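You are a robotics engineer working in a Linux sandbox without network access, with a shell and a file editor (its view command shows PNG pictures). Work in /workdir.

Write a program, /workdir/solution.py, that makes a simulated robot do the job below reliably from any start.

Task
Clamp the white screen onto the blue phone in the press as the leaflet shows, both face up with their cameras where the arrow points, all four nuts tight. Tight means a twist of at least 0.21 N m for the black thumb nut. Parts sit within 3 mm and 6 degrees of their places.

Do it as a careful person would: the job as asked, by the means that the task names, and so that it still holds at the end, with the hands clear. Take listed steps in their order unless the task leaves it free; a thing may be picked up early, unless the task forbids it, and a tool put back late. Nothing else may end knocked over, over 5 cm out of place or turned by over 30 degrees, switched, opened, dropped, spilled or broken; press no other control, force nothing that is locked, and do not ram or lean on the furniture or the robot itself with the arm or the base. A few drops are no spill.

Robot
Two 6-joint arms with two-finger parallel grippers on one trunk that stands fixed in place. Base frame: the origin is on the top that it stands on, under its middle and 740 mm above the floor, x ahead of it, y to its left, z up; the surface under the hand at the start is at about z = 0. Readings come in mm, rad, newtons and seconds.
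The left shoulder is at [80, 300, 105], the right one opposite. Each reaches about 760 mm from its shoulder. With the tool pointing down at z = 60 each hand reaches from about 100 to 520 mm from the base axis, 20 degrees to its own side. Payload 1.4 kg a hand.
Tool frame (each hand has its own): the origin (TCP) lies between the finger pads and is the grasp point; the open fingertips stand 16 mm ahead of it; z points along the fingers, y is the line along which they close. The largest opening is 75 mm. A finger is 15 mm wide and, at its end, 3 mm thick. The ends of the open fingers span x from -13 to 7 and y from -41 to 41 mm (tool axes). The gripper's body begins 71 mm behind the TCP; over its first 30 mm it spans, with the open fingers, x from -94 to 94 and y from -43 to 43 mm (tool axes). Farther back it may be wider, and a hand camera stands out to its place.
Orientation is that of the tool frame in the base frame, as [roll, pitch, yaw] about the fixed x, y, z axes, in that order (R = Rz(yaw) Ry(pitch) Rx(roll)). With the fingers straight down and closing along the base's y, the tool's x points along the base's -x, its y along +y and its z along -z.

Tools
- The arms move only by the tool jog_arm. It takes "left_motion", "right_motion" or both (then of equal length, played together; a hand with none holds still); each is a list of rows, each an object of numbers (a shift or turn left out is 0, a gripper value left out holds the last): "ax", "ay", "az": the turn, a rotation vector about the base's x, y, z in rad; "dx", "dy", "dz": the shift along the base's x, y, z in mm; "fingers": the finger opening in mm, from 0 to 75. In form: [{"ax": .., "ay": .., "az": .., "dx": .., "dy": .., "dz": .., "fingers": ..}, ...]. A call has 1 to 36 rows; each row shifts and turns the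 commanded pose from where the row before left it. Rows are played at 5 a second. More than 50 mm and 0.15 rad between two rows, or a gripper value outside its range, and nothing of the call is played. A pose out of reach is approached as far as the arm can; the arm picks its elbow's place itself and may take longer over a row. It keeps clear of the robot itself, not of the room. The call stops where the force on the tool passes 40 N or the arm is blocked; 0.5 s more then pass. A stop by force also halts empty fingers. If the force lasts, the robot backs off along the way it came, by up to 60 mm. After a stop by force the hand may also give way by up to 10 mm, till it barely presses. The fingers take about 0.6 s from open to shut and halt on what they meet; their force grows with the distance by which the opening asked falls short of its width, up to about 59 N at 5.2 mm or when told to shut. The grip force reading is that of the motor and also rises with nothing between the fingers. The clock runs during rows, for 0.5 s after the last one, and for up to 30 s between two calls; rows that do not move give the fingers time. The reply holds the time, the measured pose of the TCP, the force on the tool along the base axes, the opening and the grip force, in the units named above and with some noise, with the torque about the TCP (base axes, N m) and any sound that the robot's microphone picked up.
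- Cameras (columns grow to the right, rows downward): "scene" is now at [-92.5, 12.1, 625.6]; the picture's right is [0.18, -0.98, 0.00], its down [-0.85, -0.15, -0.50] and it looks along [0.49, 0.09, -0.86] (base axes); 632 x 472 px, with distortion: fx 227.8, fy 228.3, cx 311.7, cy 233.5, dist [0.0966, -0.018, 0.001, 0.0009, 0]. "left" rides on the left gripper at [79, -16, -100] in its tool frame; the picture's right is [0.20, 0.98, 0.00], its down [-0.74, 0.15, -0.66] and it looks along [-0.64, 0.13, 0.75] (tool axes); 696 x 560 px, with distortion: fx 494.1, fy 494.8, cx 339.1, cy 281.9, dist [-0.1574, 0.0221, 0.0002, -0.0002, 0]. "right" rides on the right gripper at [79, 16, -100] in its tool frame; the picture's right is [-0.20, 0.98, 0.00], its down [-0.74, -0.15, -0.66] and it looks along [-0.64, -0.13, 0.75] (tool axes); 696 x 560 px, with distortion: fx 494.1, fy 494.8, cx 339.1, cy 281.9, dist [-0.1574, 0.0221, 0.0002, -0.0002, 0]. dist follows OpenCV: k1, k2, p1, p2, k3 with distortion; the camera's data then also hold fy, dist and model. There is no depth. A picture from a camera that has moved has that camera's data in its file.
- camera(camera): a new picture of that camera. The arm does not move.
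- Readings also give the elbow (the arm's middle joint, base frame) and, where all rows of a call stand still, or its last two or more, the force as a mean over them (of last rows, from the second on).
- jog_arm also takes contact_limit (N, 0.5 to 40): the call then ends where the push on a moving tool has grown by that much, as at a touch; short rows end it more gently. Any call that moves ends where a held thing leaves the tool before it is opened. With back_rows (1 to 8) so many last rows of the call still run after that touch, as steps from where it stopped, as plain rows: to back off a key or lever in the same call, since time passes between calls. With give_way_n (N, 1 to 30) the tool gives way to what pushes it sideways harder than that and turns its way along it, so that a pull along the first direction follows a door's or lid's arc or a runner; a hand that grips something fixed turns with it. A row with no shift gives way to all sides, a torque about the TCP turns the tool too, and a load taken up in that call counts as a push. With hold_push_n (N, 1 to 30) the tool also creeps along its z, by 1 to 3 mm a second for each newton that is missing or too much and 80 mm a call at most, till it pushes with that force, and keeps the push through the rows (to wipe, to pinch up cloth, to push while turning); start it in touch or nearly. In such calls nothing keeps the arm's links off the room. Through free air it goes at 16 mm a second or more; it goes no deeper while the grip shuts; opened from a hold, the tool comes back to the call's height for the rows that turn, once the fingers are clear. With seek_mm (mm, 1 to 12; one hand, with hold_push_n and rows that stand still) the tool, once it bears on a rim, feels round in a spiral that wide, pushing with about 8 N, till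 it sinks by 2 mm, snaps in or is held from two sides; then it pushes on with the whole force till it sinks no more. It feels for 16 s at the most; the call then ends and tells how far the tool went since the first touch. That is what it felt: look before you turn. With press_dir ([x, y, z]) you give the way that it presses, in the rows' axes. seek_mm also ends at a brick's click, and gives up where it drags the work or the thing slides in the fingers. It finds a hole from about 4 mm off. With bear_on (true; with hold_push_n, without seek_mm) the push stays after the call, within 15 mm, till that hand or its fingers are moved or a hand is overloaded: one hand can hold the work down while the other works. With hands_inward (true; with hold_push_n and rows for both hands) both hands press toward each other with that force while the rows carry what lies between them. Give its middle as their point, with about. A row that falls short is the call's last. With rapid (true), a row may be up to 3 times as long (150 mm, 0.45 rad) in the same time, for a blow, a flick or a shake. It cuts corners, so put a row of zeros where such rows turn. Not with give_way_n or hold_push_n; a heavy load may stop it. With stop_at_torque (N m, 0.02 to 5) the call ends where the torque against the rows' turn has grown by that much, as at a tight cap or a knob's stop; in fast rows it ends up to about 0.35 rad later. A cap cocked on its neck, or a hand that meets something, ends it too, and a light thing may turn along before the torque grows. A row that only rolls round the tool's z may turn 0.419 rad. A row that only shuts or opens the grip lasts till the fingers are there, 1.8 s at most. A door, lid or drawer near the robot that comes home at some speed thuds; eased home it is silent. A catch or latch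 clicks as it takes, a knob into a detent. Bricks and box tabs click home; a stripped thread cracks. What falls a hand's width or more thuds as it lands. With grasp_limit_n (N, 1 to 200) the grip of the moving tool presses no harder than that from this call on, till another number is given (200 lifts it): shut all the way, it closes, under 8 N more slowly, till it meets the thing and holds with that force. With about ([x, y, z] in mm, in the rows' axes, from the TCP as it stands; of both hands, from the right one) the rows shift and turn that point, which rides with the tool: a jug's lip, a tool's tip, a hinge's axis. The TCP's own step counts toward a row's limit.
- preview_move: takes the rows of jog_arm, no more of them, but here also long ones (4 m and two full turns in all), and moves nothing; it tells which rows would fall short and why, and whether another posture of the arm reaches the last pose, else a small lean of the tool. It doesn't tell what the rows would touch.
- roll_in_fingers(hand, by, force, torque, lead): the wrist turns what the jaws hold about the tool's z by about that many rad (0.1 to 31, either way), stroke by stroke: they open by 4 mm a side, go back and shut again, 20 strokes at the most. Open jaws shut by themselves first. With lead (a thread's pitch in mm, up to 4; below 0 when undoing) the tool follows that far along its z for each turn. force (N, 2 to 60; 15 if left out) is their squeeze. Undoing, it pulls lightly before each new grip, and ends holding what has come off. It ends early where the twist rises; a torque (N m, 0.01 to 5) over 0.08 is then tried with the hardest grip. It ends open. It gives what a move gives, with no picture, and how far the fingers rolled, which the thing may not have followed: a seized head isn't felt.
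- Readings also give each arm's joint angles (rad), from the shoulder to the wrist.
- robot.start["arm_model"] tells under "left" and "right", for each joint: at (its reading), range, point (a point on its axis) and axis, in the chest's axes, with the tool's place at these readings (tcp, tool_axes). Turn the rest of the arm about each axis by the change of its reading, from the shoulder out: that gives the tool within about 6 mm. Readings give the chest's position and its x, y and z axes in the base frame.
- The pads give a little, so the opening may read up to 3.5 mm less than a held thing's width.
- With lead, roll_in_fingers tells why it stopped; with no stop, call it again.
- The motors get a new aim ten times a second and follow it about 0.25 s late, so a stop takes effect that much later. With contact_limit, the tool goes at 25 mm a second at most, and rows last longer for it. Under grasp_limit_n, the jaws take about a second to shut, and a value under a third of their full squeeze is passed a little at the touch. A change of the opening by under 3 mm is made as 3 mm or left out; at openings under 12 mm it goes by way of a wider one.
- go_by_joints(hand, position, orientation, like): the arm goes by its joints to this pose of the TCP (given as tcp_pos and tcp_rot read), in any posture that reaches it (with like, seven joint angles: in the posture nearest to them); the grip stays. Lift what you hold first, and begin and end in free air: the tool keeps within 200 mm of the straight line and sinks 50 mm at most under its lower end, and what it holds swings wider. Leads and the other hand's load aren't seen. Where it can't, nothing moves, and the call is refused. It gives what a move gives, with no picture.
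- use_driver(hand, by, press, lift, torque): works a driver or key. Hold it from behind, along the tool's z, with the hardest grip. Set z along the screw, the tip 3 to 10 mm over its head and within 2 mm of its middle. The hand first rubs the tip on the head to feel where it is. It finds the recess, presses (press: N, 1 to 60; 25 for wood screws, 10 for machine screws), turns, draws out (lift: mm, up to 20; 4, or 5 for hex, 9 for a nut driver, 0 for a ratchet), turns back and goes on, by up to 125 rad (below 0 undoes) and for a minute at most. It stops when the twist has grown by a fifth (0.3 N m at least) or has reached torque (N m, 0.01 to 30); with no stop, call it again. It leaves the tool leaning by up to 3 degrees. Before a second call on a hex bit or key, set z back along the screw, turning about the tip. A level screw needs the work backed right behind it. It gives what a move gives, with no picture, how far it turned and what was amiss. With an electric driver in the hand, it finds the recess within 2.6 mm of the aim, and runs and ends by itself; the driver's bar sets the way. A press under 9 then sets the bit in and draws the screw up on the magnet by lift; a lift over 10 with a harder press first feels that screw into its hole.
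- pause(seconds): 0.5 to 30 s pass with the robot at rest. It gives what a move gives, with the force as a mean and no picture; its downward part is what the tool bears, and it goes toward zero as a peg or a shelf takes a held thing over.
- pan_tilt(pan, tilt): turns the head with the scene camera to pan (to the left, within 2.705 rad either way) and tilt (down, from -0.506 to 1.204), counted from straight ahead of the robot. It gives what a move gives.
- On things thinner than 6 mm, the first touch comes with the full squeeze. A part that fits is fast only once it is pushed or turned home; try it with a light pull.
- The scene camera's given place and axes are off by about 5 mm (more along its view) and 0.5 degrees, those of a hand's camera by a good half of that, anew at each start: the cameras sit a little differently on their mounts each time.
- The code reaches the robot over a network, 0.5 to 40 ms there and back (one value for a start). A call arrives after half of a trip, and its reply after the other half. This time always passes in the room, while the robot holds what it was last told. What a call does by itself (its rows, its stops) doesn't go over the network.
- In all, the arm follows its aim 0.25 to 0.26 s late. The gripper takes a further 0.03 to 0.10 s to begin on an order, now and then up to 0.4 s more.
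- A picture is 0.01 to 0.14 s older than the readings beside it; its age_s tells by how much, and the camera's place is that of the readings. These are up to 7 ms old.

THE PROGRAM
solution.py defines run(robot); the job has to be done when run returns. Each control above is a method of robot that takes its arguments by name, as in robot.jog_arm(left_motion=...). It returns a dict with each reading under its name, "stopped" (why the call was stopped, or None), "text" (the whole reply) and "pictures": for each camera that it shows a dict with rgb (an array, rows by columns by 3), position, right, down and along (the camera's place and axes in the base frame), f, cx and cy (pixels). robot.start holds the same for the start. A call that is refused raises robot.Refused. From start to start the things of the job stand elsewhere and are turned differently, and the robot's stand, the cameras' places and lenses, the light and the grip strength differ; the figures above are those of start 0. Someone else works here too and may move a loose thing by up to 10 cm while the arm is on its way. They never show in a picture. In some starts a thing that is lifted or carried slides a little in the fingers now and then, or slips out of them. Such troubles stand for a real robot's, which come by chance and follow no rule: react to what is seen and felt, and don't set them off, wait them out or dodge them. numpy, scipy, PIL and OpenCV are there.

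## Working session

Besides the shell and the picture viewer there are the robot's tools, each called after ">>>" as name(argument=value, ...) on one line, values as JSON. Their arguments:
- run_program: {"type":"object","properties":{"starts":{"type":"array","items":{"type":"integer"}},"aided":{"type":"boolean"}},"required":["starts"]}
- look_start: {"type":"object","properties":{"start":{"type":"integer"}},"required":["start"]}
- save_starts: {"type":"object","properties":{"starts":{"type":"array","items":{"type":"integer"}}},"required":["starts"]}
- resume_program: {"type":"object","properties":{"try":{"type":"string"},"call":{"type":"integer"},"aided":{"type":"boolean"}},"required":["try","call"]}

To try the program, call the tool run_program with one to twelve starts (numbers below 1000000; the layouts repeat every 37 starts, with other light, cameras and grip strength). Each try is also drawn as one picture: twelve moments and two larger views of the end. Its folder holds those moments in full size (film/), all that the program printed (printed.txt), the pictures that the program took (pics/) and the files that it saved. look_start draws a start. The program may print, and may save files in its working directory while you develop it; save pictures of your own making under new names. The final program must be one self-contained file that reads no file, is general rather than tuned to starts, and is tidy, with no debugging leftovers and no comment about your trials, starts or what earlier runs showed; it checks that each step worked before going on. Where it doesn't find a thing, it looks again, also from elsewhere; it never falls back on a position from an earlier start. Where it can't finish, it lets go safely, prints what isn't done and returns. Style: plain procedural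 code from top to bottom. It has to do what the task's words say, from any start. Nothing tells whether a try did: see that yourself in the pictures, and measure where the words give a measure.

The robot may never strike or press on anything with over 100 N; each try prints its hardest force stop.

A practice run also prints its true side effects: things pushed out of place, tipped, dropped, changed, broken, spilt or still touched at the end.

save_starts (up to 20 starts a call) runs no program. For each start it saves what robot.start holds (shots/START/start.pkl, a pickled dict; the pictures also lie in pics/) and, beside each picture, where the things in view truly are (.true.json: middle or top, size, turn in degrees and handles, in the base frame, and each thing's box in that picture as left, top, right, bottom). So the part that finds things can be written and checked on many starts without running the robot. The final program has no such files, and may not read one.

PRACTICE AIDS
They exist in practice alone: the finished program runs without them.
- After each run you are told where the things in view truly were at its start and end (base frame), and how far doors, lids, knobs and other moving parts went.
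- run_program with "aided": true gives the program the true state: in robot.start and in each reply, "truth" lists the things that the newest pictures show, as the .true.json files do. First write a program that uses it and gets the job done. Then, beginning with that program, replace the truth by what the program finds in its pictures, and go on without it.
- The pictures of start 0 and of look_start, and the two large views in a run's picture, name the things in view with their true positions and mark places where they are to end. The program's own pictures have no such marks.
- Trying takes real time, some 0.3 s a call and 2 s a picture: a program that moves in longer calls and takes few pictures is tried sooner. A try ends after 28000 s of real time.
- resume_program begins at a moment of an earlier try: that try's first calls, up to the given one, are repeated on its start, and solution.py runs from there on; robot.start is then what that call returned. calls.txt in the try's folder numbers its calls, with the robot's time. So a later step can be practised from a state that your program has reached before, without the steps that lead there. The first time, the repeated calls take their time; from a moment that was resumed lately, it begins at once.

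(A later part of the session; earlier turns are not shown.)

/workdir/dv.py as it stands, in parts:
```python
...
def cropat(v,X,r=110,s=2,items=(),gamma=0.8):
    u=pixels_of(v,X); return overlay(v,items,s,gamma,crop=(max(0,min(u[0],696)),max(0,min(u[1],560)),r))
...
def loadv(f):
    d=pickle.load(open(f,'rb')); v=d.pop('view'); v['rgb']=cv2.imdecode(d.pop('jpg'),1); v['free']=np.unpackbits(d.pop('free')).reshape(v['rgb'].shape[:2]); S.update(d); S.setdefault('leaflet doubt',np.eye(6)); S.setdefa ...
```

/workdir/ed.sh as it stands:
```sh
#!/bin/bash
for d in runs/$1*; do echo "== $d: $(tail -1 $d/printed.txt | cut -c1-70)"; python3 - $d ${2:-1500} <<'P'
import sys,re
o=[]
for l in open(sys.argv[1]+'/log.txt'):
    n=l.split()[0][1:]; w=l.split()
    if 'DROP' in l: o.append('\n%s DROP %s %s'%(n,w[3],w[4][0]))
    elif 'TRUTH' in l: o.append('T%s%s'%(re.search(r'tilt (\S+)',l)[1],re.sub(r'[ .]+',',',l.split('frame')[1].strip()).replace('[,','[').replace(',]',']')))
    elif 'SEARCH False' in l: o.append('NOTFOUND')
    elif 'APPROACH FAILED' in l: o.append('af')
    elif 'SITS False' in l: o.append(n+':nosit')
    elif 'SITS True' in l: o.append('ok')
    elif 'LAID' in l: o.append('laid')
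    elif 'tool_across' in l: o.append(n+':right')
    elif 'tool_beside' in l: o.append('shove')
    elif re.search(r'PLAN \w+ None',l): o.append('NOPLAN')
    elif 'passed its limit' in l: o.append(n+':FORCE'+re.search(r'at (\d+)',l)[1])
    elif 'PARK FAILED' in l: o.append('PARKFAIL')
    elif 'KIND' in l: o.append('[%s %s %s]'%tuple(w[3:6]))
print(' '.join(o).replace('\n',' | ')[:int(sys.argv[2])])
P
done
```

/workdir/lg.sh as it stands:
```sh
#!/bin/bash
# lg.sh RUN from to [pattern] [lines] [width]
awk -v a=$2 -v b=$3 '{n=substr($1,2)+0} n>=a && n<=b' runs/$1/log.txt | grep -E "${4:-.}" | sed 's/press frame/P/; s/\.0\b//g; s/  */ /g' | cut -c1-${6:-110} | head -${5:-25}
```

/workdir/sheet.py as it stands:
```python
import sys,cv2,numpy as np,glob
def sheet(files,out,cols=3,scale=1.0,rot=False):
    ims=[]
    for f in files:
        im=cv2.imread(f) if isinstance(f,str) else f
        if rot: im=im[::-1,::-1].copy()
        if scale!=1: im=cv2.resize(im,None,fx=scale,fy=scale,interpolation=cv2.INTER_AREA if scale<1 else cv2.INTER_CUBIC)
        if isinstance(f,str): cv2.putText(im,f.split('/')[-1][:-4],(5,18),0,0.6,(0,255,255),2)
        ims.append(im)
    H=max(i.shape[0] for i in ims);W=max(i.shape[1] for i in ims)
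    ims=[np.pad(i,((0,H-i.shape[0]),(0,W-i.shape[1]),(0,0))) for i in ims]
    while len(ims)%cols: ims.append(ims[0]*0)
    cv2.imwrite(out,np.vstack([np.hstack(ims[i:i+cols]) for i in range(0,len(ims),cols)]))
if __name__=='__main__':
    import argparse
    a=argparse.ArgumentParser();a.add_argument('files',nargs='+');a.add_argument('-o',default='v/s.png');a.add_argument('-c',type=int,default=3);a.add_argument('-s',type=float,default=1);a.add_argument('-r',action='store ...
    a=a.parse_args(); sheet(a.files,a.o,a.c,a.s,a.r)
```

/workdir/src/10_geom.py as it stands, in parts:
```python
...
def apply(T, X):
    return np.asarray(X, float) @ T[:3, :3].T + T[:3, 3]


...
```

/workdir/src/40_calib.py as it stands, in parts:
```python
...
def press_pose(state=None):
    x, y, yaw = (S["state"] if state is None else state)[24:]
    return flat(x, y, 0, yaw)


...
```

>>> run_program(starts=[6,12,10,1,2,3,15,26], aided=true)

```text
start 6: the program ran to its end; ended at 369 s after 146 calls; force stops 0; side effects: none; picture: runs/033_start6/film.png
truly, at the start (base frame, mm): corner stop middle [452.0, 32.0, 7.0], turned -167.0 degrees; corner stop middle [250.0, 381.0, 7.0], turned 86.0 degrees; corner stop middle [166.0, 123.0, 7.0], turned -24.0 degrees; corner stop middle [151.0, -13.0, 7.0], turned -6.0 degrees; blue phone body middle [357.0, 289.0, 4.0], turned -115.0 degrees; white screen middle [450.0, 133.0, 12.0], turned -90.0 degrees; yellow foam pad middle [515.0, 452.0, 5.0], turned 166.0 degrees; red press plate middle [483.0, -242.0, 17.0], turned -5.0 degrees; rubber spring middle [118.0, -117.0, 6.0], turned 113.0 degrees; rubber spring middle [247.0, -34.0, 6.0], turned -48.0 degrees; rubber spring middle [443.0, -50.0, 6.0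], turned -131.0 degrees; rubber spring middle [246.0, -282.0, 6.0], turned 120.0 degrees; black thumb nut middle [341.0, -137.0, 7.0], turned -129.0 degrees; black thumb nut middle [234.0, 183.0, 7.0], turned -87.0 degrees; black thumb nut middle [267.0, -213.0, 7.0], turned -176.0 degrees; black thumb nut middle [214.0, -341.0, 7.0], turned -136.0 degrees
truly, at the end (base frame, mm): corner stop middle [452.0, 32.0, 7.0], turned -167.0 degrees; corner stop middle [250.0, 381.0, 7.0], turned 86.0 degrees; corner stop middle [203.0, 109.0, 15.0], turned 172.0 degrees; corner stop middle [151.0, -13.0, 7.0], turned -6.0 degrees; blue phone body middle [357.0, 289.0, 4.0], turned -115.0 degrees; white screen middle [450.0, 133.0, 12.0], turned -90.0 degrees; yellow foam pad middle [515.0, 452.0, 5.0], turned 166.0 degrees; red press plate middle [483.0, -242.0, 17.0], turned -5.0 degrees; rubber spring middle [118.0, -117.0, 6.0], turned 113.0 degrees; rubber spring middle [247.0, -34.0, 6.0], turned -48.0 degrees; rubber spring middle [443.0, -50.0, 6.0], turned -131.0 degrees; rubber spring middle [246.0, -282.0, 6.0], turned 120.0 degrees; black thumb nut middle [341.0, -137.0, 7.0], turned -129.0 degrees; black thumb nut middle [235.0, 182.0, 7.0], turned -87.0 degrees; black thumb nut middle [267.0, -213.0, 7.0], turned -176.0 degrees; black thumb nut middle [214.0, -341.0, 7.0], turned -136.0 degrees
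real 286 0.00 0.00 0.00 0.00
Not done: putting in place: stop, phone, screen, pad, plate, spring, nut; tightening the nuts

start 12: the program ran to its end; ended at 1380 s after 906 calls; force stops 0; side effects: none; picture: runs/033_start12/film.png
truly, at the start (base frame, mm): corner stop middle [225.0, 86.0, 7.0], turned 166.0 degrees; corner stop middle [149.0, -108.0, 7.0], turned -16.0 degrees; corner stop middle [86.0, 132.0, 7.0], turned -1.0 degrees; corner stop middle [175.0, -25.0, 7.0], turned 52.0 degrees; blue phone body middle [413.0, 136.0, 14.0], turned -109.0 degrees; white screen middle [428.0, -14.0, 11.0], turned -90.0 degrees; yellow foam pad middle [353.0, 306.0, 5.0], turned -1.0 degrees; red press plate middle [437.0, -311.0, 17.0], turned -94.0 degrees; rubber spring middle [251.0, -123.0, 6.0], turned -98.0 degrees; rubber spring middle [305.0, -255.0, 6.0], turned -114.0 degrees; rubber spring middle [468.0, -105.0, 6.0], turned -30.0 degrees; black thumb nut middle [283.0, -361.0, 7.0], turned 116.0 degrees; black thumb nut middle [411.0, -529.0, 7.0], turned -33.0 degrees; black thumb nut middle [214.0, -209.0, 7.0], turned 13.0 degrees; leaflet middle [619.0, -77.0, 133.0], turned -90.0 degrees
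truly, at the end (base frame, mm): corner stop middle [294.0, -141.0, 22.0], turned -177.0 degrees; corner stop middle [294.0, -13.0, 22.0], turned 89.0 degrees; red press plate middle [325.0, -78.0, 51.0], turned -90.0 degrees; rubber spring middle [360.0, 20.0, 46.0], turned -69.0 degrees; rubber spring middle [360.0, -176.0, 46.0], turned -127.0 degrees; black thumb nut middle [360.0, 20.0, 59.0], turned 119.0 degrees; black thumb nut middle [290.0, 20.0, 59.0], turned 39.0 degrees; black thumb nut middle [290.0, -176.0, 59.0], turned 20.0 degrees; black thumb nut middle [360.0, -175.0, 59.0], turned 47.0 degrees; leaflet middle [619.0, -77.0, 133.0], turned -90.0 degrees
real 903 0.53 0.85 0.74 0.48
Done: the screen is clamped on the phone and all four nuts are tight.

start 10: the program ran to its end; ended at 3087 s after 1037 calls; force stops 0; side effects: none; picture: runs/033_start10/film.png
truly, at the start (base frame, mm): corner stop middle [111.0, 152.0, 7.0], turned -100.0 degrees; corner stop middle [253.0, -148.0, 7.0], turned -42.0 degrees; corner stop middle [227.0, 210.0, 7.0], turned -4.0 degrees; corner stop middle [161.0, -176.0, 7.0], turned -115.0 degrees; blue phone body middle [284.0, 114.0, 15.0], turned -38.0 degrees; white screen middle [424.0, 2.0, 12.0], turned -50.0 degrees; yellow foam pad middle [133.0, 48.0, 5.0], turned -108.0 degrees; red press plate middle [681.0, -264.0, 17.0], turned 83.0 degrees; rubber spring middle [474.0, -466.0, 6.0], turned 92.0 degrees; rubber spring middle [508.0, -183.0, 6.0], turned 11.0 degrees; black thumb nut middle [339.0, -380.0, 7.0], turned 83.0 degrees; black thumb nut middle [221.0, -325.0, 7.0], turned 164.0 degrees; black thumb nut middle [471.0, -311.0, 7.0], turned 13.0 degrees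; black thumb nut middle [356.0, -234.0, 7.0], turned -147.0 degrees; leaflet middle [546.0, 118.0, 133.0], turned -46.0 degrees
truly, at the end (base frame, mm): corner stop middle [379.0, -175.0, 22.0], turned -135.0 degrees; corner stop middle [288.0, -84.0, 22.0], turned 135.0 degrees; corner stop middle [332.0, -41.0, 22.0], turned 48.0 degrees; corner stop middle [422.0, -132.0, 22.0], turned -45.0 degrees; blue phone body middle [380.0, 41.0, 15.0], turned -61.0 degrees; white screen middle [424.0, 1.0, 12.0], turned -53.0 degrees; yellow foam pad middle [133.0, 48.0, 5.0], turned -108.0 degrees; red press plate middle [681.0, -264.0, 17.0], turned 83.0 degrees; rubber spring middle [607.0, -493.0, 6.0], turned -17.0 degrees; rubber spring middle [474.0, -466.0, 6.0], turned 92.0 degrees; rubber spring middle [391.0, -544.0, 6.0], turned -148.0 degrees; rubber spring middle [508.0, -183.0, 6.0], turned 11.0 degrees; black thumb nut middle [339.0, -380.0, 7.0], turned 83.0 degrees; black thumb nut middle [221.0, -325.0, 7.0], turned 164.0 degrees; black thumb nut middle [471.0, -311.0, 7.0], turned 13.0 degrees; black thumb nut middle [356.0, -234.0, 7.0], turned -147.0 degrees
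real 2858 0.00 0.00 0.00 0.00
Not done: putting in place: phone, screen, pad, plate, spring, nut; tightening the nuts

start 1: the program ran to its end; ended at 1761 s after 888 calls; force stops 0; side effects: none; picture: runs/033_start1/film.png
truly, at the start (base frame, mm): corner stop middle [93.0, 3.0, 7.0], turned -15.0 degrees; corner stop middle [239.0, -117.0, 7.0], turned -85.0 degrees; corner stop middle [437.0, -138.0, 7.0], turned -38.0 degrees; corner stop middle [226.0, -51.0, 7.0], turned 140.0 degrees; blue phone body middle [384.0, 151.0, 9.0], turned -95.0 degrees; white screen middle [433.0, -20.0, 12.0], turned -84.0 degrees; yellow foam pad middle [219.0, 289.0, 5.0], turned -74.0 degrees; red press plate middle [433.0, -344.0, 17.0], turned 89.0 degrees; rubber spring middle [237.0, 13.0, 6.0], turned -166.0 degrees; rubber spring middle [261.0, -293.0, 6.0], turned 116.0 degrees; rubber spring middle [249.0, -372.0, 6.0], turned 37.0 degrees; rubber spring middle [224.0, -199.0, 6.0], turned 67.0 degrees; black thumb nut middle [83.0, -104.0, 7.0], turned 26.0 degrees; black thumb nut middle [328.0, -312.0, 7.0], turned 35.0 degrees; black thumb nut middle [326.0, -445.0, 7.0], turned -35.0 degrees; leaflet middle [608.0, -45.0, 133.0], turned -87.0 degrees
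truly, at the end (base frame, mm): corner stop middle [355.0, -142.0, 22.0], turned -88.0 degrees; corner stop middle [356.0, -14.0, 22.0], turned 2.0 degrees; corner stop middle [294.0, -142.0, 22.0], turned 180.0 degrees; corner stop middle [294.0, -13.0, 22.0], turned 90.0 degrees; blue phone body middle [325.0, -78.0, 19.0], turned -90.0 degrees; white screen middle [324.0, -78.0, 24.0], turned -90.0 degrees; yellow foam pad middle [325.0, -78.0, 30.0], turned -90.0 degrees; red press plate middle [405.0, -158.0, 47.0], turned 91.0 degrees; rubber spring middle [237.0, 13.0, 6.0], turned -166.0 degrees; rubber spring middle [261.0, -293.0, 6.0], turned 116.0 degrees; rubber spring middle [249.0, -372.0, 6.0], turned 37.0 degrees; rubber spring middle [224.0, -199.0, 6.0], turned 67.0 degrees; black thumb nut middle [192.0, -387.0, 7.0], turned 123.0 degrees; black thumb nut middle [83.0, -104.0, 7.0], turned 26.0 degrees; black thumb nut middle [328.0, -312.0, 7.0], turned 35.0 degrees; black thumb nut middle [326.0, -445.0, 7.0], turned -35.0 degrees
real 1403 0.00 0.00 0.00 0.00
Not done: putting in place: plate, spring, nut; tightening the nuts

start 2: the program ran to its end; ended at 1656 s after 856 calls; force stops 0; side effects: none; picture: runs/033_start2/film.png
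truly, at the start (base frame, mm): corner stop middle [204.0, 251.0, 7.0], turned 161.0 degrees; corner stop middle [296.0, 380.0, 7.0], turned -137.0 degrees; corner stop middle [172.0, 142.0, 7.0], turned 125.0 degrees; corner stop middle [403.0, 138.0, 7.0], turned 34.0 degrees; blue phone body middle [391.0, 270.0, 10.0], turned -105.0 degrees; white screen middle [445.0, 25.0, 10.0], turned -81.0 degrees; yellow foam pad middle [142.0, 422.0, 5.0], turned -47.0 degrees; red press plate middle [529.0, -369.0, 17.0], turned 134.0 degrees; rubber spring middle [345.0, -323.0, 6.0], turned 14.0 degrees; rubber spring middle [422.0, -180.0, 6.0], turned 2.0 degrees; rubber spring middle [193.0, -323.0, 6.0], turned -69.0 degrees; black thumb nut middle [171.0, 4.0, 7.0], turned 116.0 degrees; black thumb nut middle [259.0, -128.0, 7.0], turned 152.0 degrees; black thumb nut middle [91.0, -146.0, 7.0], turned 15.0 degrees; leaflet middle [619.0, 23.0, 133.0], turned -90.0 degrees
truly, at the end (base frame, mm): corner stop middle [355.0, 86.0, 22.0], turned 0.0 degrees; corner stop middle [294.0, 87.0, 22.0], turned 89.0 degrees; corner stop middle [294.0, -42.0, 22.0], turned -180.0 degrees; corner stop middle [355.0, -42.0, 22.0], turned -89.0 degrees; blue phone body middle [324.0, 22.0, 19.0], turned -90.0 degrees; white screen middle [325.0, 22.0, 24.0], turned -90.0 degrees; yellow foam pad middle [325.0, 23.0, 30.0], turned -90.0 degrees; red press plate middle [405.0, -77.0, 49.0], turned -126.0 degrees; rubber spring middle [345.0, -323.0, 6.0], turned 14.0 degrees; rubber spring middle [422.0, -180.0, 6.0], turned 2.0 degrees; rubber spring middle [193.0, -323.0, 6.0], turned -69.0 degrees; rubber spring middle [214.0, -459.0, 6.0], turned -168.0 degrees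; black thumb nut middle [171.0, 4.0, 7.0], turned 116.0 degrees; black thumb nut middle [259.0, -128.0, 7.0], turned 152.0 degrees; black thumb nut middle [178.0, -410.0, 7.0], turned 156.0 degrees; black thumb nut middle [91.0, -146.0, 7.0], turned 15.0 degrees
real 1303 0.00 0.00 0.00 0.00
Not done: putting in place: plate, spring, nut; tightening the nuts

start 3: the program ran to its end; ended at 1371 s after 918 calls; force stops 0; side effects: none; picture: runs/033_start3/film.png
truly, at the start (base frame, mm): corner stop middle [221.0, -29.0, 7.0], turned 168.0 degrees; corner stop middle [151.0, -49.0, 7.0], turned 97.0 degrees; corner stop middle [467.0, -136.0, 7.0], turned -85.0 degrees; corner stop middle [174.0, 115.0, 7.0], turned -121.0 degrees; blue phone body middle [457.0, 204.0, 14.0], turned -99.0 degrees; white screen middle [428.0, 53.0, 11.0], turned -91.0 degrees; yellow foam pad middle [309.0, 389.0, 5.0], turned 44.0 degrees; red press plate middle [485.0, -373.0, 17.0], turned -95.0 degrees; rubber spring middle [280.0, -193.0, 6.0], turned 106.0 degrees; rubber spring middle [218.0, -184.0, 6.0], turned -19.0 degrees; rubber spring middle [262.0, -377.0, 6.0], turned 161.0 degrees; rubber spring middle [224.0, -254.0, 6.0], turned 50.0 degrees; black thumb nut middle [102.0, -107.0, 7.0], turned -101.0 degrees; black thumb nut middle [376.0, -206.0, 7.0], turned -84.0 degrees; black thumb nut middle [212.0, -358.0, 7.0], turned 58.0 degrees; black thumb nut middle [167.0, -137.0, 7.0], turned 17.0 degrees
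truly, at the end (base frame, mm): corner stop middle [294.0, -92.0, 22.0], turned -180.0 degrees; corner stop middle [294.0, 36.0, 22.0], turned 88.0 degrees; red press plate middle [325.0, -28.0, 52.0], turned -90.0 degrees; rubber spring middle [360.0, 71.0, 46.0], turned -22.0 degrees; rubber spring middle [360.0, -125.0, 46.0], turned -112.0 degrees; black thumb nut middle [360.0, -126.0, 59.0], turned 128.0 degrees; black thumb nut middle [360.0, 70.0, 59.0], turned -138.0 degrees; black thumb nut middle [290.0, -126.0, 59.0], turned -89.0 degrees; black thumb nut middle [290.0, 70.0, 59.0], turned 47.0 degrees; leaflet middle [621.0, -4.0, 133.0], turned -90.0 degrees
real 890 0.56 0.48 0.53 0.54
Done: the screen is clamped on the phone and all four nuts are tight.

start 15: the program ran to its end; ended at 3200 s after 1062 calls; force stops 0; side effects: none; picture: runs/033_start15/film.png
truly, at the start (base frame, mm): corner stop middle [285.0, 265.0, 7.0], turned -110.0 degrees; corner stop middle [310.0, 335.0, 7.0], turned -11.0 degrees; corner stop middle [168.0, 248.0, 7.0], turned 57.0 degrees; corner stop middle [97.0, 153.0, 7.0], turned -57.0 degrees; blue phone body middle [438.0, 142.0, 15.0], turned -100.0 degrees; white screen middle [422.0, -9.0, 10.0], turned -86.0 degrees; yellow foam pad middle [325.0, 150.0, 5.0], turned -74.0 degrees; red press plate middle [424.0, -375.0, 17.0], turned -80.0 degrees; rubber spring middle [167.0, -187.0, 6.0], turned -138.0 degrees; rubber spring middle [220.0, 49.0, 6.0], turned 7.0 degrees; rubber spring middle [175.0, -130.0, 6.0], turned 6.0 degrees; rubber spring middle [471.0, -204.0, 6.0], turned 99.0 degrees; black thumb nut middle [257.0, -334.0, 7.0], turned -36.0 degrees; black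 thumb nut middle [218.0, -266.0, 7.0], turned -68.0 degrees; black thumb nut middle [239.0, -103.0, 7.0], turned -108.0 degrees; black thumb nut middle [194.0, -512.0, 7.0], turned 68.0 degrees
truly, at the end (base frame, mm): corner stop middle [401.0, 11.0, 13.0], turned -177.0 degrees; corner stop middle [295.0, -141.0, 22.0], turned -180.0 degrees; corner stop middle [294.0, -13.0, 22.0], turned 90.0 degrees; corner stop middle [356.0, -141.0, 22.0], turned -90.0 degrees; blue phone body middle [438.0, 142.0, 15.0], turned -100.0 degrees; white screen middle [422.0, -9.0, 10.0], turned -86.0 degrees; yellow foam pad middle [325.0, 150.0, 5.0], turned -74.0 degrees; red press plate middle [424.0, -375.0, 17.0], turned -80.0 degrees; rubber spring middle [167.0, -187.0, 6.0], turned -138.0 degrees; rubber spring middle [220.0, 49.0, 6.0], turned 7.0 degrees; rubber spring middle [175.0, -130.0, 6.0], turned 6.0 degrees; rubber spring middle [471.0, -204.0, 6.0], turned 99.0 degrees; black thumb nut middle [257.0, -334.0, 7.0], turned -36.0 degrees; black thumb nut middle [218.0, -266.0, 7.0], turned -68.0 degrees; black thumb nut middle [239.0, -103.0, 7.0], turned -108.0 degrees; black thumb nut middle [194.0, -512.0, 7.0], turned 68.0 degrees
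real 2812 0.00 0.00 0.00 0.00
Not done: putting in place: stop, phone, screen, pad, plate, spring, nut; tightening the nuts

start 26: the program ran to its end; ended at 1655 s after 816 calls; force stops 0; side effects: none; picture: runs/033_start26/film.png
truly, at the start (base frame, mm): corner stop middle [230.0, -52.0, 7.0], turned 93.0 degrees; corner stop middle [302.0, 111.0, 7.0], turned -44.0 degrees; corner stop middle [209.0, -142.0, 7.0], turned -178.0 degrees; corner stop middle [231.0, 7.0, 7.0], turned -87.0 degrees; blue phone body middle [452.0, 29.0, 15.0], turned -96.0 degrees; white screen middle [471.0, -117.0, 12.0], turned -90.0 degrees; yellow foam pad middle [437.0, 192.0, 5.0], turned 142.0 degrees; red press plate middle [455.0, -446.0, 17.0], turned -90.0 degrees; rubber spring middle [362.0, -397.0, 6.0], turned -47.0 degrees; rubber spring middle [289.0, -634.0, 6.0], turned -38.0 degrees; rubber spring middle [225.0, -290.0, 6.0], turned 140.0 degrees; black thumb nut middle [154.0, -466.0, 7.0], turned 71.0 degrees; black thumb nut middle [182.0, -225.0, 7.0], turned -133.0 degrees; black thumb nut middle [169.0, -328.0, 7.0], turned -143.0 degrees; black thumb nut middle [121.0, -580.0, 7.0], turned 10.0 degrees; leaflet middle [619.0, -177.0, 133.0], turned -90.0 degrees
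truly, at the end (base frame, mm): corner stop middle [356.0, -113.0, 22.0], turned 0.0 degrees; corner stop middle [294.0, -114.0, 22.0], turned 86.0 degrees; corner stop middle [356.0, -242.0, 22.0], turned -90.0 degrees; corner stop middle [294.0, -242.0, 22.0], turned -180.0 degrees; blue phone body middle [324.0, -178.0, 19.0], turned -90.0 degrees; white screen middle [325.0, -178.0, 24.0], turned -90.0 degrees; yellow foam pad middle [325.0, -178.0, 30.0], turned 90.0 degrees; red press plate middle [404.0, -227.0, 47.0], turned -85.0 degrees; rubber spring middle [362.0, -397.0, 6.0], turned -47.0 degrees; rubber spring middle [289.0, -634.0, 6.0], turned -38.0 degrees; rubber spring middle [346.0, -555.0, 6.0], turned 120.0 degrees; rubber spring middle [225.0, -290.0, 6.0], turned 140.0 degrees; black thumb nut middle [154.0, -466.0, 7.0], turned 71.0 degrees; black thumb nut middle [182.0, -225.0, 7.0], turned -133.0 degrees; black thumb nut middle [169.0, -328.0, 7.0], turned -143.0 degrees; black thumb nut middle [121.0, -580.0, 7.0], turned 10.0 degrees
real 1264 0.00 0.00 0.00 0.00
Not done: putting in place: plate, spring, nut; tightening the nuts
```

```bash
cd /workdir; ./ed.sh 033 520 | sed 's/\(NOPLAN \)\{3,\}/NOPLAN.. /g; s/\(NOTFOUND \)\{3,\}/NOTFOUND.. /g'
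```

```text
== runs/033_start1: Not done: putting in place: plate, spring, nut; tightening the nuts
ok  | 124 DROP stop f T0[40,103,7]  | 140 DROP stop f T180[-69,165,7] 145:nosit ok af 177:right laid 195:right laid ok ok [stop True 463]  | 276 DROP phone f T9[-24,26,29] 281:nosit ok [phone True 506]  | 323 DROP screen s ok [screen True 524]  | 342 DROP pad f T3[-37,5,33] 347:nosit ok [pad True 561]  | 387 DROP plate f T48[80,80,47] NOTFOUND.. [plate False 1403]
== runs/033_start10: Not done: putting in place: phone, screen, pad, plate, spring, nut; ti
ok  | 85 DROP stop f T34[-24,82,14] 90:nosit NOTFOUND  | 143 DROP stop f T0[-14,-91,7] NOTFOUND ok NOTFOUND ok NOTFOUND.. af af af 489:right af ok [stop True 1722]  | 540 DROP phone f T178[-88,122,15] NOTFOUND.. [phone False 2858]
== runs/033_start12: Done: the screen is clamped on the phone and all four nuts are tight.
ok ok ok  | 131 DROP stop f T180[-14,-28,22] af 137:right laid 153:right T90[-4,-108,15] laid T0[-18,-135,7] ok [stop True 227]  | 208 DROP phone f T1[-66,91,18] ok [phone True 262] shove  | 264 DROP screen f T3[-15,6,28] 269:nosit ok [screen True 315]  | 308 DROP pad f T18[-186,74,14] ok [pad True 348]  | 346 DROP plate r ok [plate True 372]  | 382 DROP spring f T90[173,-47,9] 386:right laid T180[175,-58,6]  | 411 DROP spring r ok ok ok ok [spring True 513]  | 533 DROP nut f T0[183,-5,7]  | 550 DROP nut f T12[145,
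== runs/033_start15: Not done: putting in place: stop, phone, screen, pad, plate, spring, n
 | 73 DROP stop s 80:nosit NOTFOUND  | 136 DROP stop f T90[-49,-155,15] NOTFOUND 179:right laid T0[-47,-136,7] NOTFOUND ok NOTFOUND af NOTFOUND ok NOTFOUND ok NOPLAN NOTFOUND.. [stop False 2812]
== runs/033_start2: Not done: putting in place: plate, spring, nut; tightening the nuts
 | 96 DROP stop f T0[-68,-90,7]  | 115 DROP stop f T0[-75,-80,7] ok ok ok ok [stop True 285] ok [phone True 305]  | 250 DROP screen f T18[-21,98,10] shove T8[-13,117,11] ok [screen True 353]  | 307 DROP pad f T0[-351,-48,5] ok [pad True 384]  | 348 DROP plate f T56[98,80,49] NOTFOUND.. [plate False 1303]
== runs/033_start26: Not done: putting in place: plate, spring, nut; tightening the nuts
 | 62 DROP stop f T0[-14,-87,7] ok ok  | 118 DROP stop f T172[-43,102,9] 123:nosit ok af 148:right af 153:right af af 159:right laid 175:right af 177:right laid ok [stop True 318] ok [phone True 336] shove  | 257 DROP screen f T0[-11,17,30] 262:nosit ok [screen True 374] af ok [pad True 395]  | 320 DROP plate f T46[49,80,47] NOTFOUND.. [plate False 1264]
== runs/033_start3: Done: the screen is clamped on the phone and all four nuts are tight.
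 | 53 DROP stop f T0[53,-39,22] 58:nosit  | 68 DROP stop r T0[49,-38,22] ok ok ok ok [stop True 172] shove  | 182 DROP phone f T0[-212,105,15] ok [phone True 221] shove ok [screen True 249] ok [pad True 267]  | 280 DROP plate f T5[91,111,26] ok [plate True 305]  | 318 DROP spring f T90[141,-82,9] 322:right laid T180[34,-126,6]  | 352 DROP spring f T0[128,-82,6] ok ok ok ok [spring True 442]  | 459 DROP nut f T0[237,-45,7] ok  | 494 DROP nut r laid T0[63,-122,7] ok ok ok [nut True 547]
== runs/033_start6: Not done: putting in place: stop, phone, screen, pad, plate, spring, n
 | 66 DROP stop f T180[-36,-117,7] af 72:right laid 88:right T90[-37,-122,15] af 91:right af 94:right af 97:right af 100:right af 103:right af 106:right af 109:right af 112:right af 115:right af 118:right af 121:right af 124:right af 127:right af 130:right af 133:right af 136:right af 139:right af 142:right af [stop False 286]
```

```bash
cd /workdir; for s in 1 2 26; do grep -E "DROP plate|TRUTH plate" runs/033_start$s/log.txt | cut -c1-120 | head -3; done; cat pw.py | head; grep -n "def plate_model" -A22 src/27_parts.py | head -50
```

```text
[387 p119] DROP plate follow press frame (48.0 45.6 82.7 y-179.2 t2.1) gap 0.0
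[391 p120] TRUTH plate [405.0, -158.0, 47.0] tilt 48 press frame [80. 80. 47.]
[348 p101] DROP plate follow press frame (69.4 71.3 118.3 y-39.3 t5.4) gap 0.0
[352 p102] TRUTH plate [405.0, -77.0, 49.0] tilt 56 press frame [98. 80. 49.]
[320 p98] DROP plate follow press frame (24.5 30.6 84.9 y-179.7 t1.0) gap 0.0
[324 p99] TRUTH plate [404.0, -227.0, 47.0] tilt 46 press frame [49. 80. 47.]
from dv import *
# close crops of the held or nearest part
ims=[]
for a in sys.argv[1:]:
    run,n=a.split(':'); v=loadv(glob.glob(f'runs/{run}*/st/p{n}.pkl')[0]); X=apply(corrected(v['hand'],v['reading']),(0,0,12))
    p=S['held'] or min(S['parts'],key=lambda p:np.linalg.norm(middle_of(p)-X))
    if S['held'] is None: X=middle_of(p)
    im=cropat(v,X,80,2.2,gamma=0.45); cv2.putText(im,a,(5,20),0,0.6,(0,255,255),2); ims.append(im)
sheet(ims,'v/s.png',4)
49:def plate_model():
50-    knob = [(circle(13.4), 14), (circle(14.65), 15.2), (circle(14.65), 32.4), (circle(13.4), 33.6)]
51-    pieces = [block(rect(-112, 112, -48, 48), 0.8, PLATE_TOP, RED, crease=0.3), loft(knob, DARK, crease=0, smooth=True),
52-              only_hiding(block(circle(9), PLATE_TOP, 14, DARK))]
53-    return make_model(pieces + [drawn(circle(4.6, *post, 12), PLATE_TOP, DARK) for post in POSTS], 1.5)
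54-
55-
56-def stop_model():
57-    """The origin is under the hole; the arms run along -x and -y."""
58-    arm = [(rect(-21, -6, -7, 3), 0), (rect(-21, -6, -7, 3), 11.2), (rect(-21, -6, -4.8, 3), 14)]
59-    return make_model([block(rect(-7, 8, -7, 8), 0, 14, DARK, crease=0), drawn(rect(-3.15, 3.15, -3.15, 3.15), 14, DARK),
60-                       loft(arm, DARK, crease=0), loft([(p[::-1, ::-1], z) for p, z in arm], DARK, crease=0)], 1.0, True)
61-
62-
63-def turned_over(height):
64-    return pose((0, 0, height), DOWN)
65-
66-
67-STOP_TURNED_OVER = turned_over(14) @ flat(0, 0, 0, np.pi / 2)  # the same outline, but for the chamfers
68-
69-
70-def spring_model():
71-    hole = drawn(circle(4.3, n=16), 12, DARK)
```

```bash
cd /workdir; cat > pat2.py <<'E'
from dv import *
# pat2.py radius RUN:n:x,y,z ...
r=int(sys.argv[1]); ims=[]
for a in sys.argv[2:]:
    run,n,X=a.split(':'); X=np.array(list(map(float,X.split(','))))
    for k in n.split(','):
        v=loadv(f'runs/{run}/st/p{k}.pkl'); im=cropat(v,apply(press_pose(),X),r,160/r,gamma=0.7); cv2.putText(im,run[4:]+':'+k,(5,20),0,0.6,(0,255,255),2); ims.append(im)
sheet(ims,'v/s.png',4)
E
python pat2.py 280 033_start1:120,121,122,123:80,80,47 033_start2:102,103,104,105:98,80,49
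```

```text
(no output)
```

View /workdir/v/s.png

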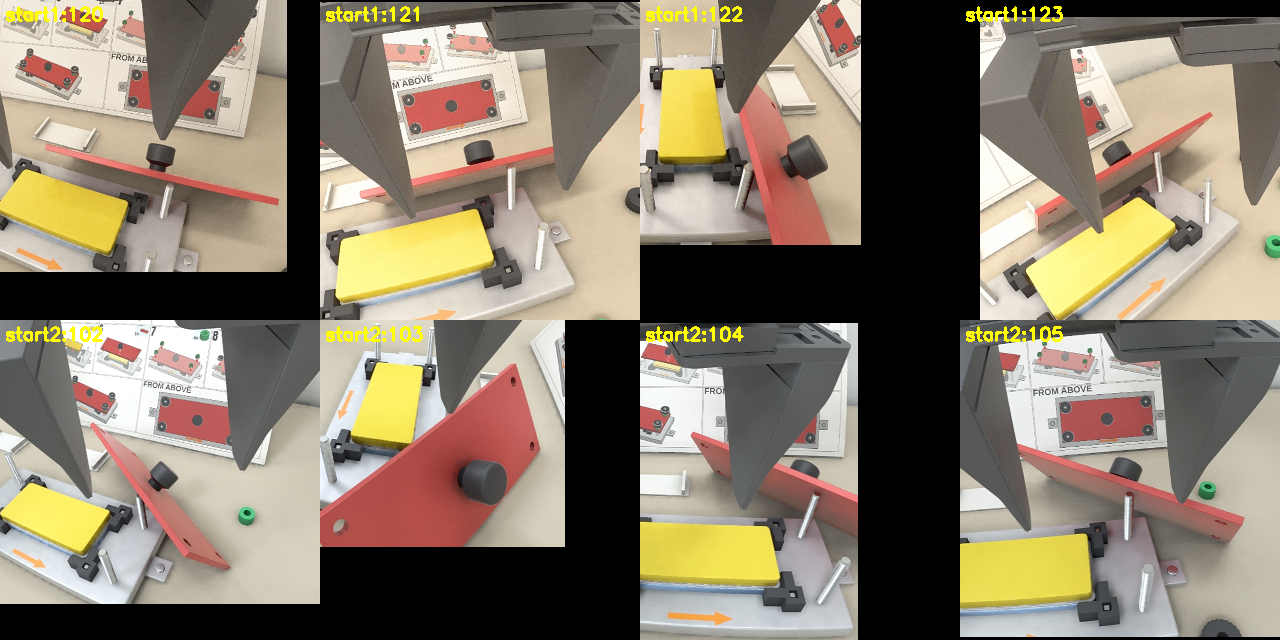

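```bash
cd /workdir; for s in 10 15 6; do grep -E "DROP stop|TRUTH stop" runs/033_start$s/log.txt | cut -c1-120 | head -4; done; ./lg.sh 033_start6 88 94 '' 22 150;  python pat2.py 70 033_start10:31,32,33,34:-24,82,14 033_start15:27,28,29,30:-88,76,13
```

```text
[85 p33] DROP stop follow press frame (-71.9 37.2 79.4 y89.9 t0.2) gap 0.0
[88 p34] TRUTH stop [397.0, -32.0, 14.0] tilt 34 press frame [-24.  82.  14.]
[143 p58] DROP stop follow press frame (19.8 -67.2 80.2 y-84.9 t0.2) gap 0.0
[147 p59] TRUTH stop [282.0, -163.0, 7.0] tilt 0 press frame [-14. -91.   7.]
[73 p30] DROP stop settle press frame (-70.6 -36.6 34.9 y179.9 t0.3) gap 0.0
[136 p56] DROP stop follow press frame (-76.5 -37.2 91.5 y17.5 t1.6) gap 0.0
[140 p57] TRUTH stop [170.0, -28.0, 15.0] tilt 90 press frame [ -49. -155.   15.]
[197 p80] TRUTH stop [189.0, -30.0, 7.0] tilt 0 press frame [ -47. -136.    7.]
[66 p28] DROP stop follow press frame (-41.8 -26.1 86.4 y82.8 t2.5) gap 0.0
[70 p29] TRUTH stop [208.0, 107.0, 7.0] tilt 180 press frame [ -36. -117.    7.]
[91 p34] TRUTH stop [203.0, 109.0, 15.0] tilt 90 press frame [ -37. -122.   15.]
[88 p33] LAID
[88 p33] RID None
[88 p33] PLAN stop right slot tool_across cost 4.2 seat [-6.5, -2, -1.57, 0.7, 0] gap 41 at (199.4 112.9 8 y171.3 t90)
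[91 p34] TRUTH stop [203, 109, 15] tilt 90 P [ -37. -122. 15.]
[91 p34] press right 0.86 1337 (325.4 72.1 0 y-89.8 t0)
[91 p34] refit nut 1.00 194 d [-0.1 -1.6 0. -0.1 0. 0. ]
[91 p34] refit stop 0.00 0 d [ 0. 0. 0. -0. 0. -0.]
[91 p34] refit stop 0.00 0 d [ 0. 0. 0. -0. 0. -0.]
[91 p34] refit stop 0.78 337 d [ 2. 0.9 -3.5 0.6 -0.2 -0. ]
[91 p34] refit stop 0.78 336 d [-0. 0.1 -0.2 -0.1 0. 0. ]
[91 p34] refit stop 0.82 296 d [ 0. 0.2 13.7 -126.3 -127.7 1.5]
[91 p34] APPROACH FAILED
[91 p34] TAKE False gap 41 grip 0
[91 p34] PLAN stop left slot tool_across cost 4.9 seat [-2, -6.5, 3.14, 0.62, 0] gap 41 at (195.8 103.3 7 y-22.5 t90.2)
[94 p35] press left 0.86 1293 (325.3 72.1 0 y-89.8 t0)
[94 p35] refit nut 0.00 0 d [ 0. 0. 0. -0. 0. 0.]
[94 p35] refit stop 0.83 360 d [ 0.2 -0.8 -3.2 -1.8 0. 0.8]
[94 p35] refit stop 0.83 360 d [ 0.1 -0. -0.1 0. -0. 0. ]
[94 p35] refit stop 0.98 350 d [ 0. -0. 13.9 127. 127. 0.6]
[94 p35] APPROACH FAILED
[94 p35] TAKE False gap 41.1 grip 0
[94 p35] PLAN stop right slot tool_across cost 4.3 seat [-6.5, -2, -1.57, 0.7, 0] gap 41 at (197.9 113.6 6.7 y172.4 t90.4)
```

View /workdir/v/s.png

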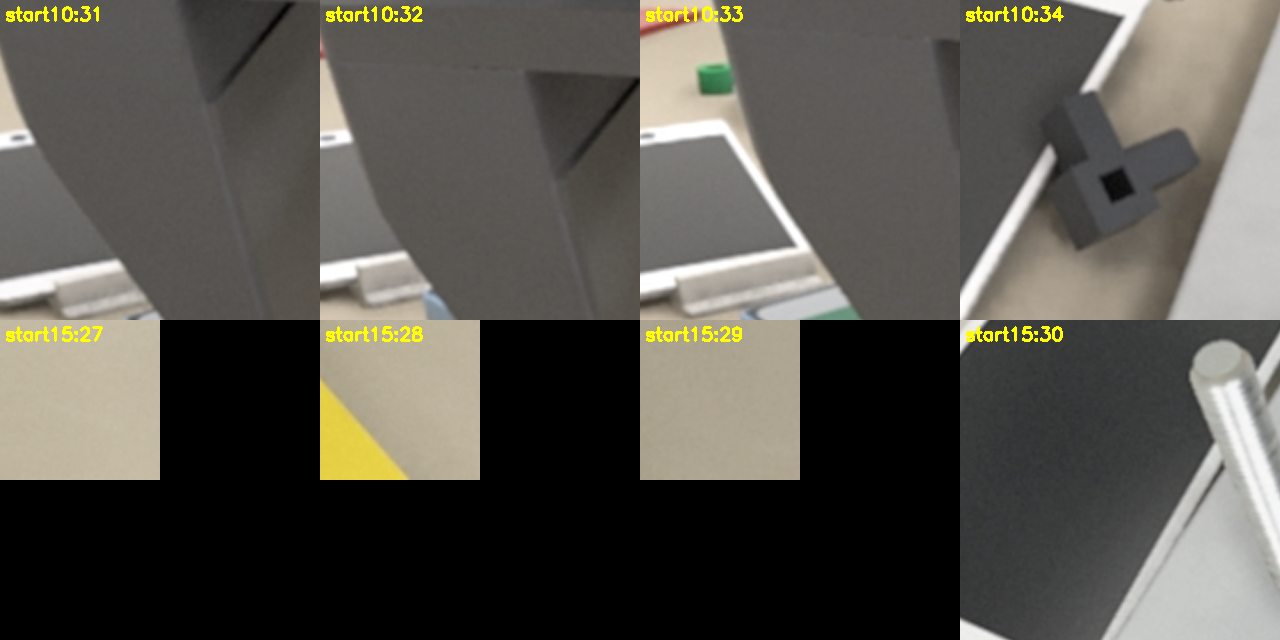

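```bash
cd /workdir; python pat2.py 70 033_start10:35,36,37,38:-24,82,14 033_start15:33,34,35,36:-88,76,13; ./lg.sh 033_start15 73 92 'spot|SITS|refit' 12 120; cat src/35_colour.py | sed -n 1,86p
```

```text
[78 p32] refit stop 0.18 39 d [ 1.4 0.1 -1.2 0.1 -0. 0.2]
[80 p33] refit stop 0.14 27 d [ 2. -5. -0.9 0.3 0.4 0.8]
[80 p33] SITS False stop
[82 p34] spot pad0.99@329,150 nut1.00@239,-102 spring0.97@221,49 spring1.00@175,-127 spring0.99@166,-184 spring0.99@469,
[84 p35] spot plate0.93@423,-377 nut1.00@239,-101 nut1.00@217,-263 spring1.00@220,49 spring0.99@175,-127 spring1.00@166,
[86 p36] spot screen0.97@423,-9 phone0.99@441,142 pad1.00@330,152 nut1.00@239,-102
[88 p37] spot plate0.92@425,-380 screen0.89@423,-8 nut1.00@257,-332 spring0.99@175,-129
[90 p38] spot phone1.00@443,144 pad0.95@327,153 stop0.95@320,341 spring0.99@221,50
[92 p39] spot screen0.95@422,-9 phone0.99@441,142
# ---------------------------------------------------------------- colours (the table top is scaled to a grey of 150)


def coloured(view, name):
    r, g, b = np.moveaxis(view["img"] + 4, 2, 0)
    if name == "dark":
        light = (r + g + b) / 3
        size = 2 * int(view["f"] ** 2 / 5000 + 4) + 1
        around = cv2.morphologyEx(light * view["free"], cv2.MORPH_CLOSE, np.ones((size, size), np.uint8))
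        mask = (light < np.clip(0.55 * around, 45, 85)) & (r < 1.35 * g) & (g < 1.35 * r + 3)
    else:
        mask = {"green": (g > 1.45 * r) & (g > 1.1 * b) & (g > 28), "red": (r > 1.9 * g) & (g < 1.5 * b) & (r > 45),
                "orange": (r > 1.2 * g) & (g > 1.2 * b), "yellow": (g > 1.28 * b) & (np.abs(r - g) < 0.3 * g) & (g > 70)}[name]
    return (mask * view["free"]).astype(np.uint8)


def blobs(view, mask, z, least, most):
    """Patches of a mask that cover so many square mm at the height z: their middle, area, long way and size."""
    count, labels, stats, _ = cv2.connectedComponentsWithStats(mask)
    found = []
    for k in range(1, count):
        if stats[k, 4] < 4:
            continue
        uv = np.argwhere(labels == k)[:, ::-1].astype(float)
        uv = uv[::1 + len(uv) // 3000]
        X, du, dv = [on_level(view, uv + d, z)[:, :2] for d in ((0, 0), (1, 0), (0, 1))]
        du, dv = du - X, dv - X
        cell = np.abs(du[:, 0] * dv[:, 1] - du[:, 1] * dv[:, 0]) + 1e-9
        area = cell.mean() * stats[k, 4]
        if least < area < most and np.abs(X).max() < 1200:
            middle = np.average(X, 0, cell)
            sizes, ways = np.linalg.eigh(np.cov(X.T, aweights=cell))
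            found.append(dict(at=middle, area=area, yaw=np.arctan2(ways[1, 1], ways[0, 1]),
                              size=np.sqrt(12 * np.maximum(sizes[::-1], 0)), pixel=uv.mean(0), points=X))
    return found


def table_colour(view):
    grid = [(x, y, 0) for x in range(90, 420, 10) for y in range(-230, 231, 10)]
    uv = pixels_of(view, grid)
    ahead = apply(inv(view["cam"]), grid)[:, 2] > 50
    u, v = np.round(uv[ahead & mask_at(view["free"], uv)]).astype(int).T
    colours = view["img"][v, u]
    colours = colours[colours.sum(1) > 0.6 * np.percentile(colours.sum(1), 80)]
    tint = colours / colours.sum(1, keepdims=True)
    crowd = (np.linalg.norm(tint[::5, None] - tint, axis=2) < 0.012)
    warm = np.argsort(tint[::5, 0] - tint[::5, 2]).argsort() / len(crowd)
    return np.median(colours[crowd[np.argmax(crowd.sum(1) * (0.2 + warm))]], 0)


def best_fit(view, model, guesses, prior, shift, reaches, others=(), keep=3, mean=None):
    """Tries the guessed poses and gives the fit that matches best."""
    slid = [(*slid_to_edges(view, model, T, shift, others), T) for T in guesses]
    slid.sort(key=lambda s: -s[0])
    fits = [fit(view, model, T, prior, reaches, others, guess if mean is None else mean) for _, T, guess in slid[:keep]]
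    return max(fits, key=lambda f: f["match"], default=dict(T=None, match=0.0, length=0.0))


def colours_at(view, X):
    """The picture's colours at those of the points that it shows."""
    uv = pixels_of(view, X)
    seen = mask_at(view["free"], uv) & (apply(inv(view["cam"]), X)[:, 2] > 20)
    u, v = np.round(uv[seen]).astype(int).T
    return view["img"][v, u], seen


def arrow_evidence(view, T):
    """Above zero where the arrows on the press lie as T has them, below where they lie the other way round."""
    marks = at_height([(x, y) for x in (20, 22, 24) for y in (-10, -9, 9, 10)] + [(x, -52) for x in range(-20, 21, 3)], SLAB_TOP)
    sides = [colours_at(view, apply(T @ flat(0, 0, 0, a), marks))[0] @ ORANGE for a in (0, np.pi)]
    return sides[0].mean() - sides[1].mean() if min(map(len, sides)) > 8 else 0.0


def find_press(view):
    guesses = [flat(*b["at"], 0, b["yaw"] + a) for b in blobs(view, coloured(view, "orange"), SLAB_TOP, 300, 2500)
               for a in (0, np.pi)]
    prior = spread(20, 20, 3, 0.5, 0.5, 10)
    found = best_fit(view, PRESS, guesses, prior, 4, (5, 4, 3, 2, 2), keep=4)
    if found["match"] > 0 and arrow_evidence(view, found["T"]) < 0:
        found = fit(view, PRESS, found["T"] @ flat(0, 0, 0, np.pi), prior, (3, 2, 2))
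    return found


def find_leaflet(view, press):
    guesses = [press @ flat(x, 282) for x in range(-180, 181, 30)]
    return best_fit(view, LEAFLET, guesses, spread(40, 15, 5, 0.7, 0.7, 4), 10, (6, 4, 3, 2, 2))
```

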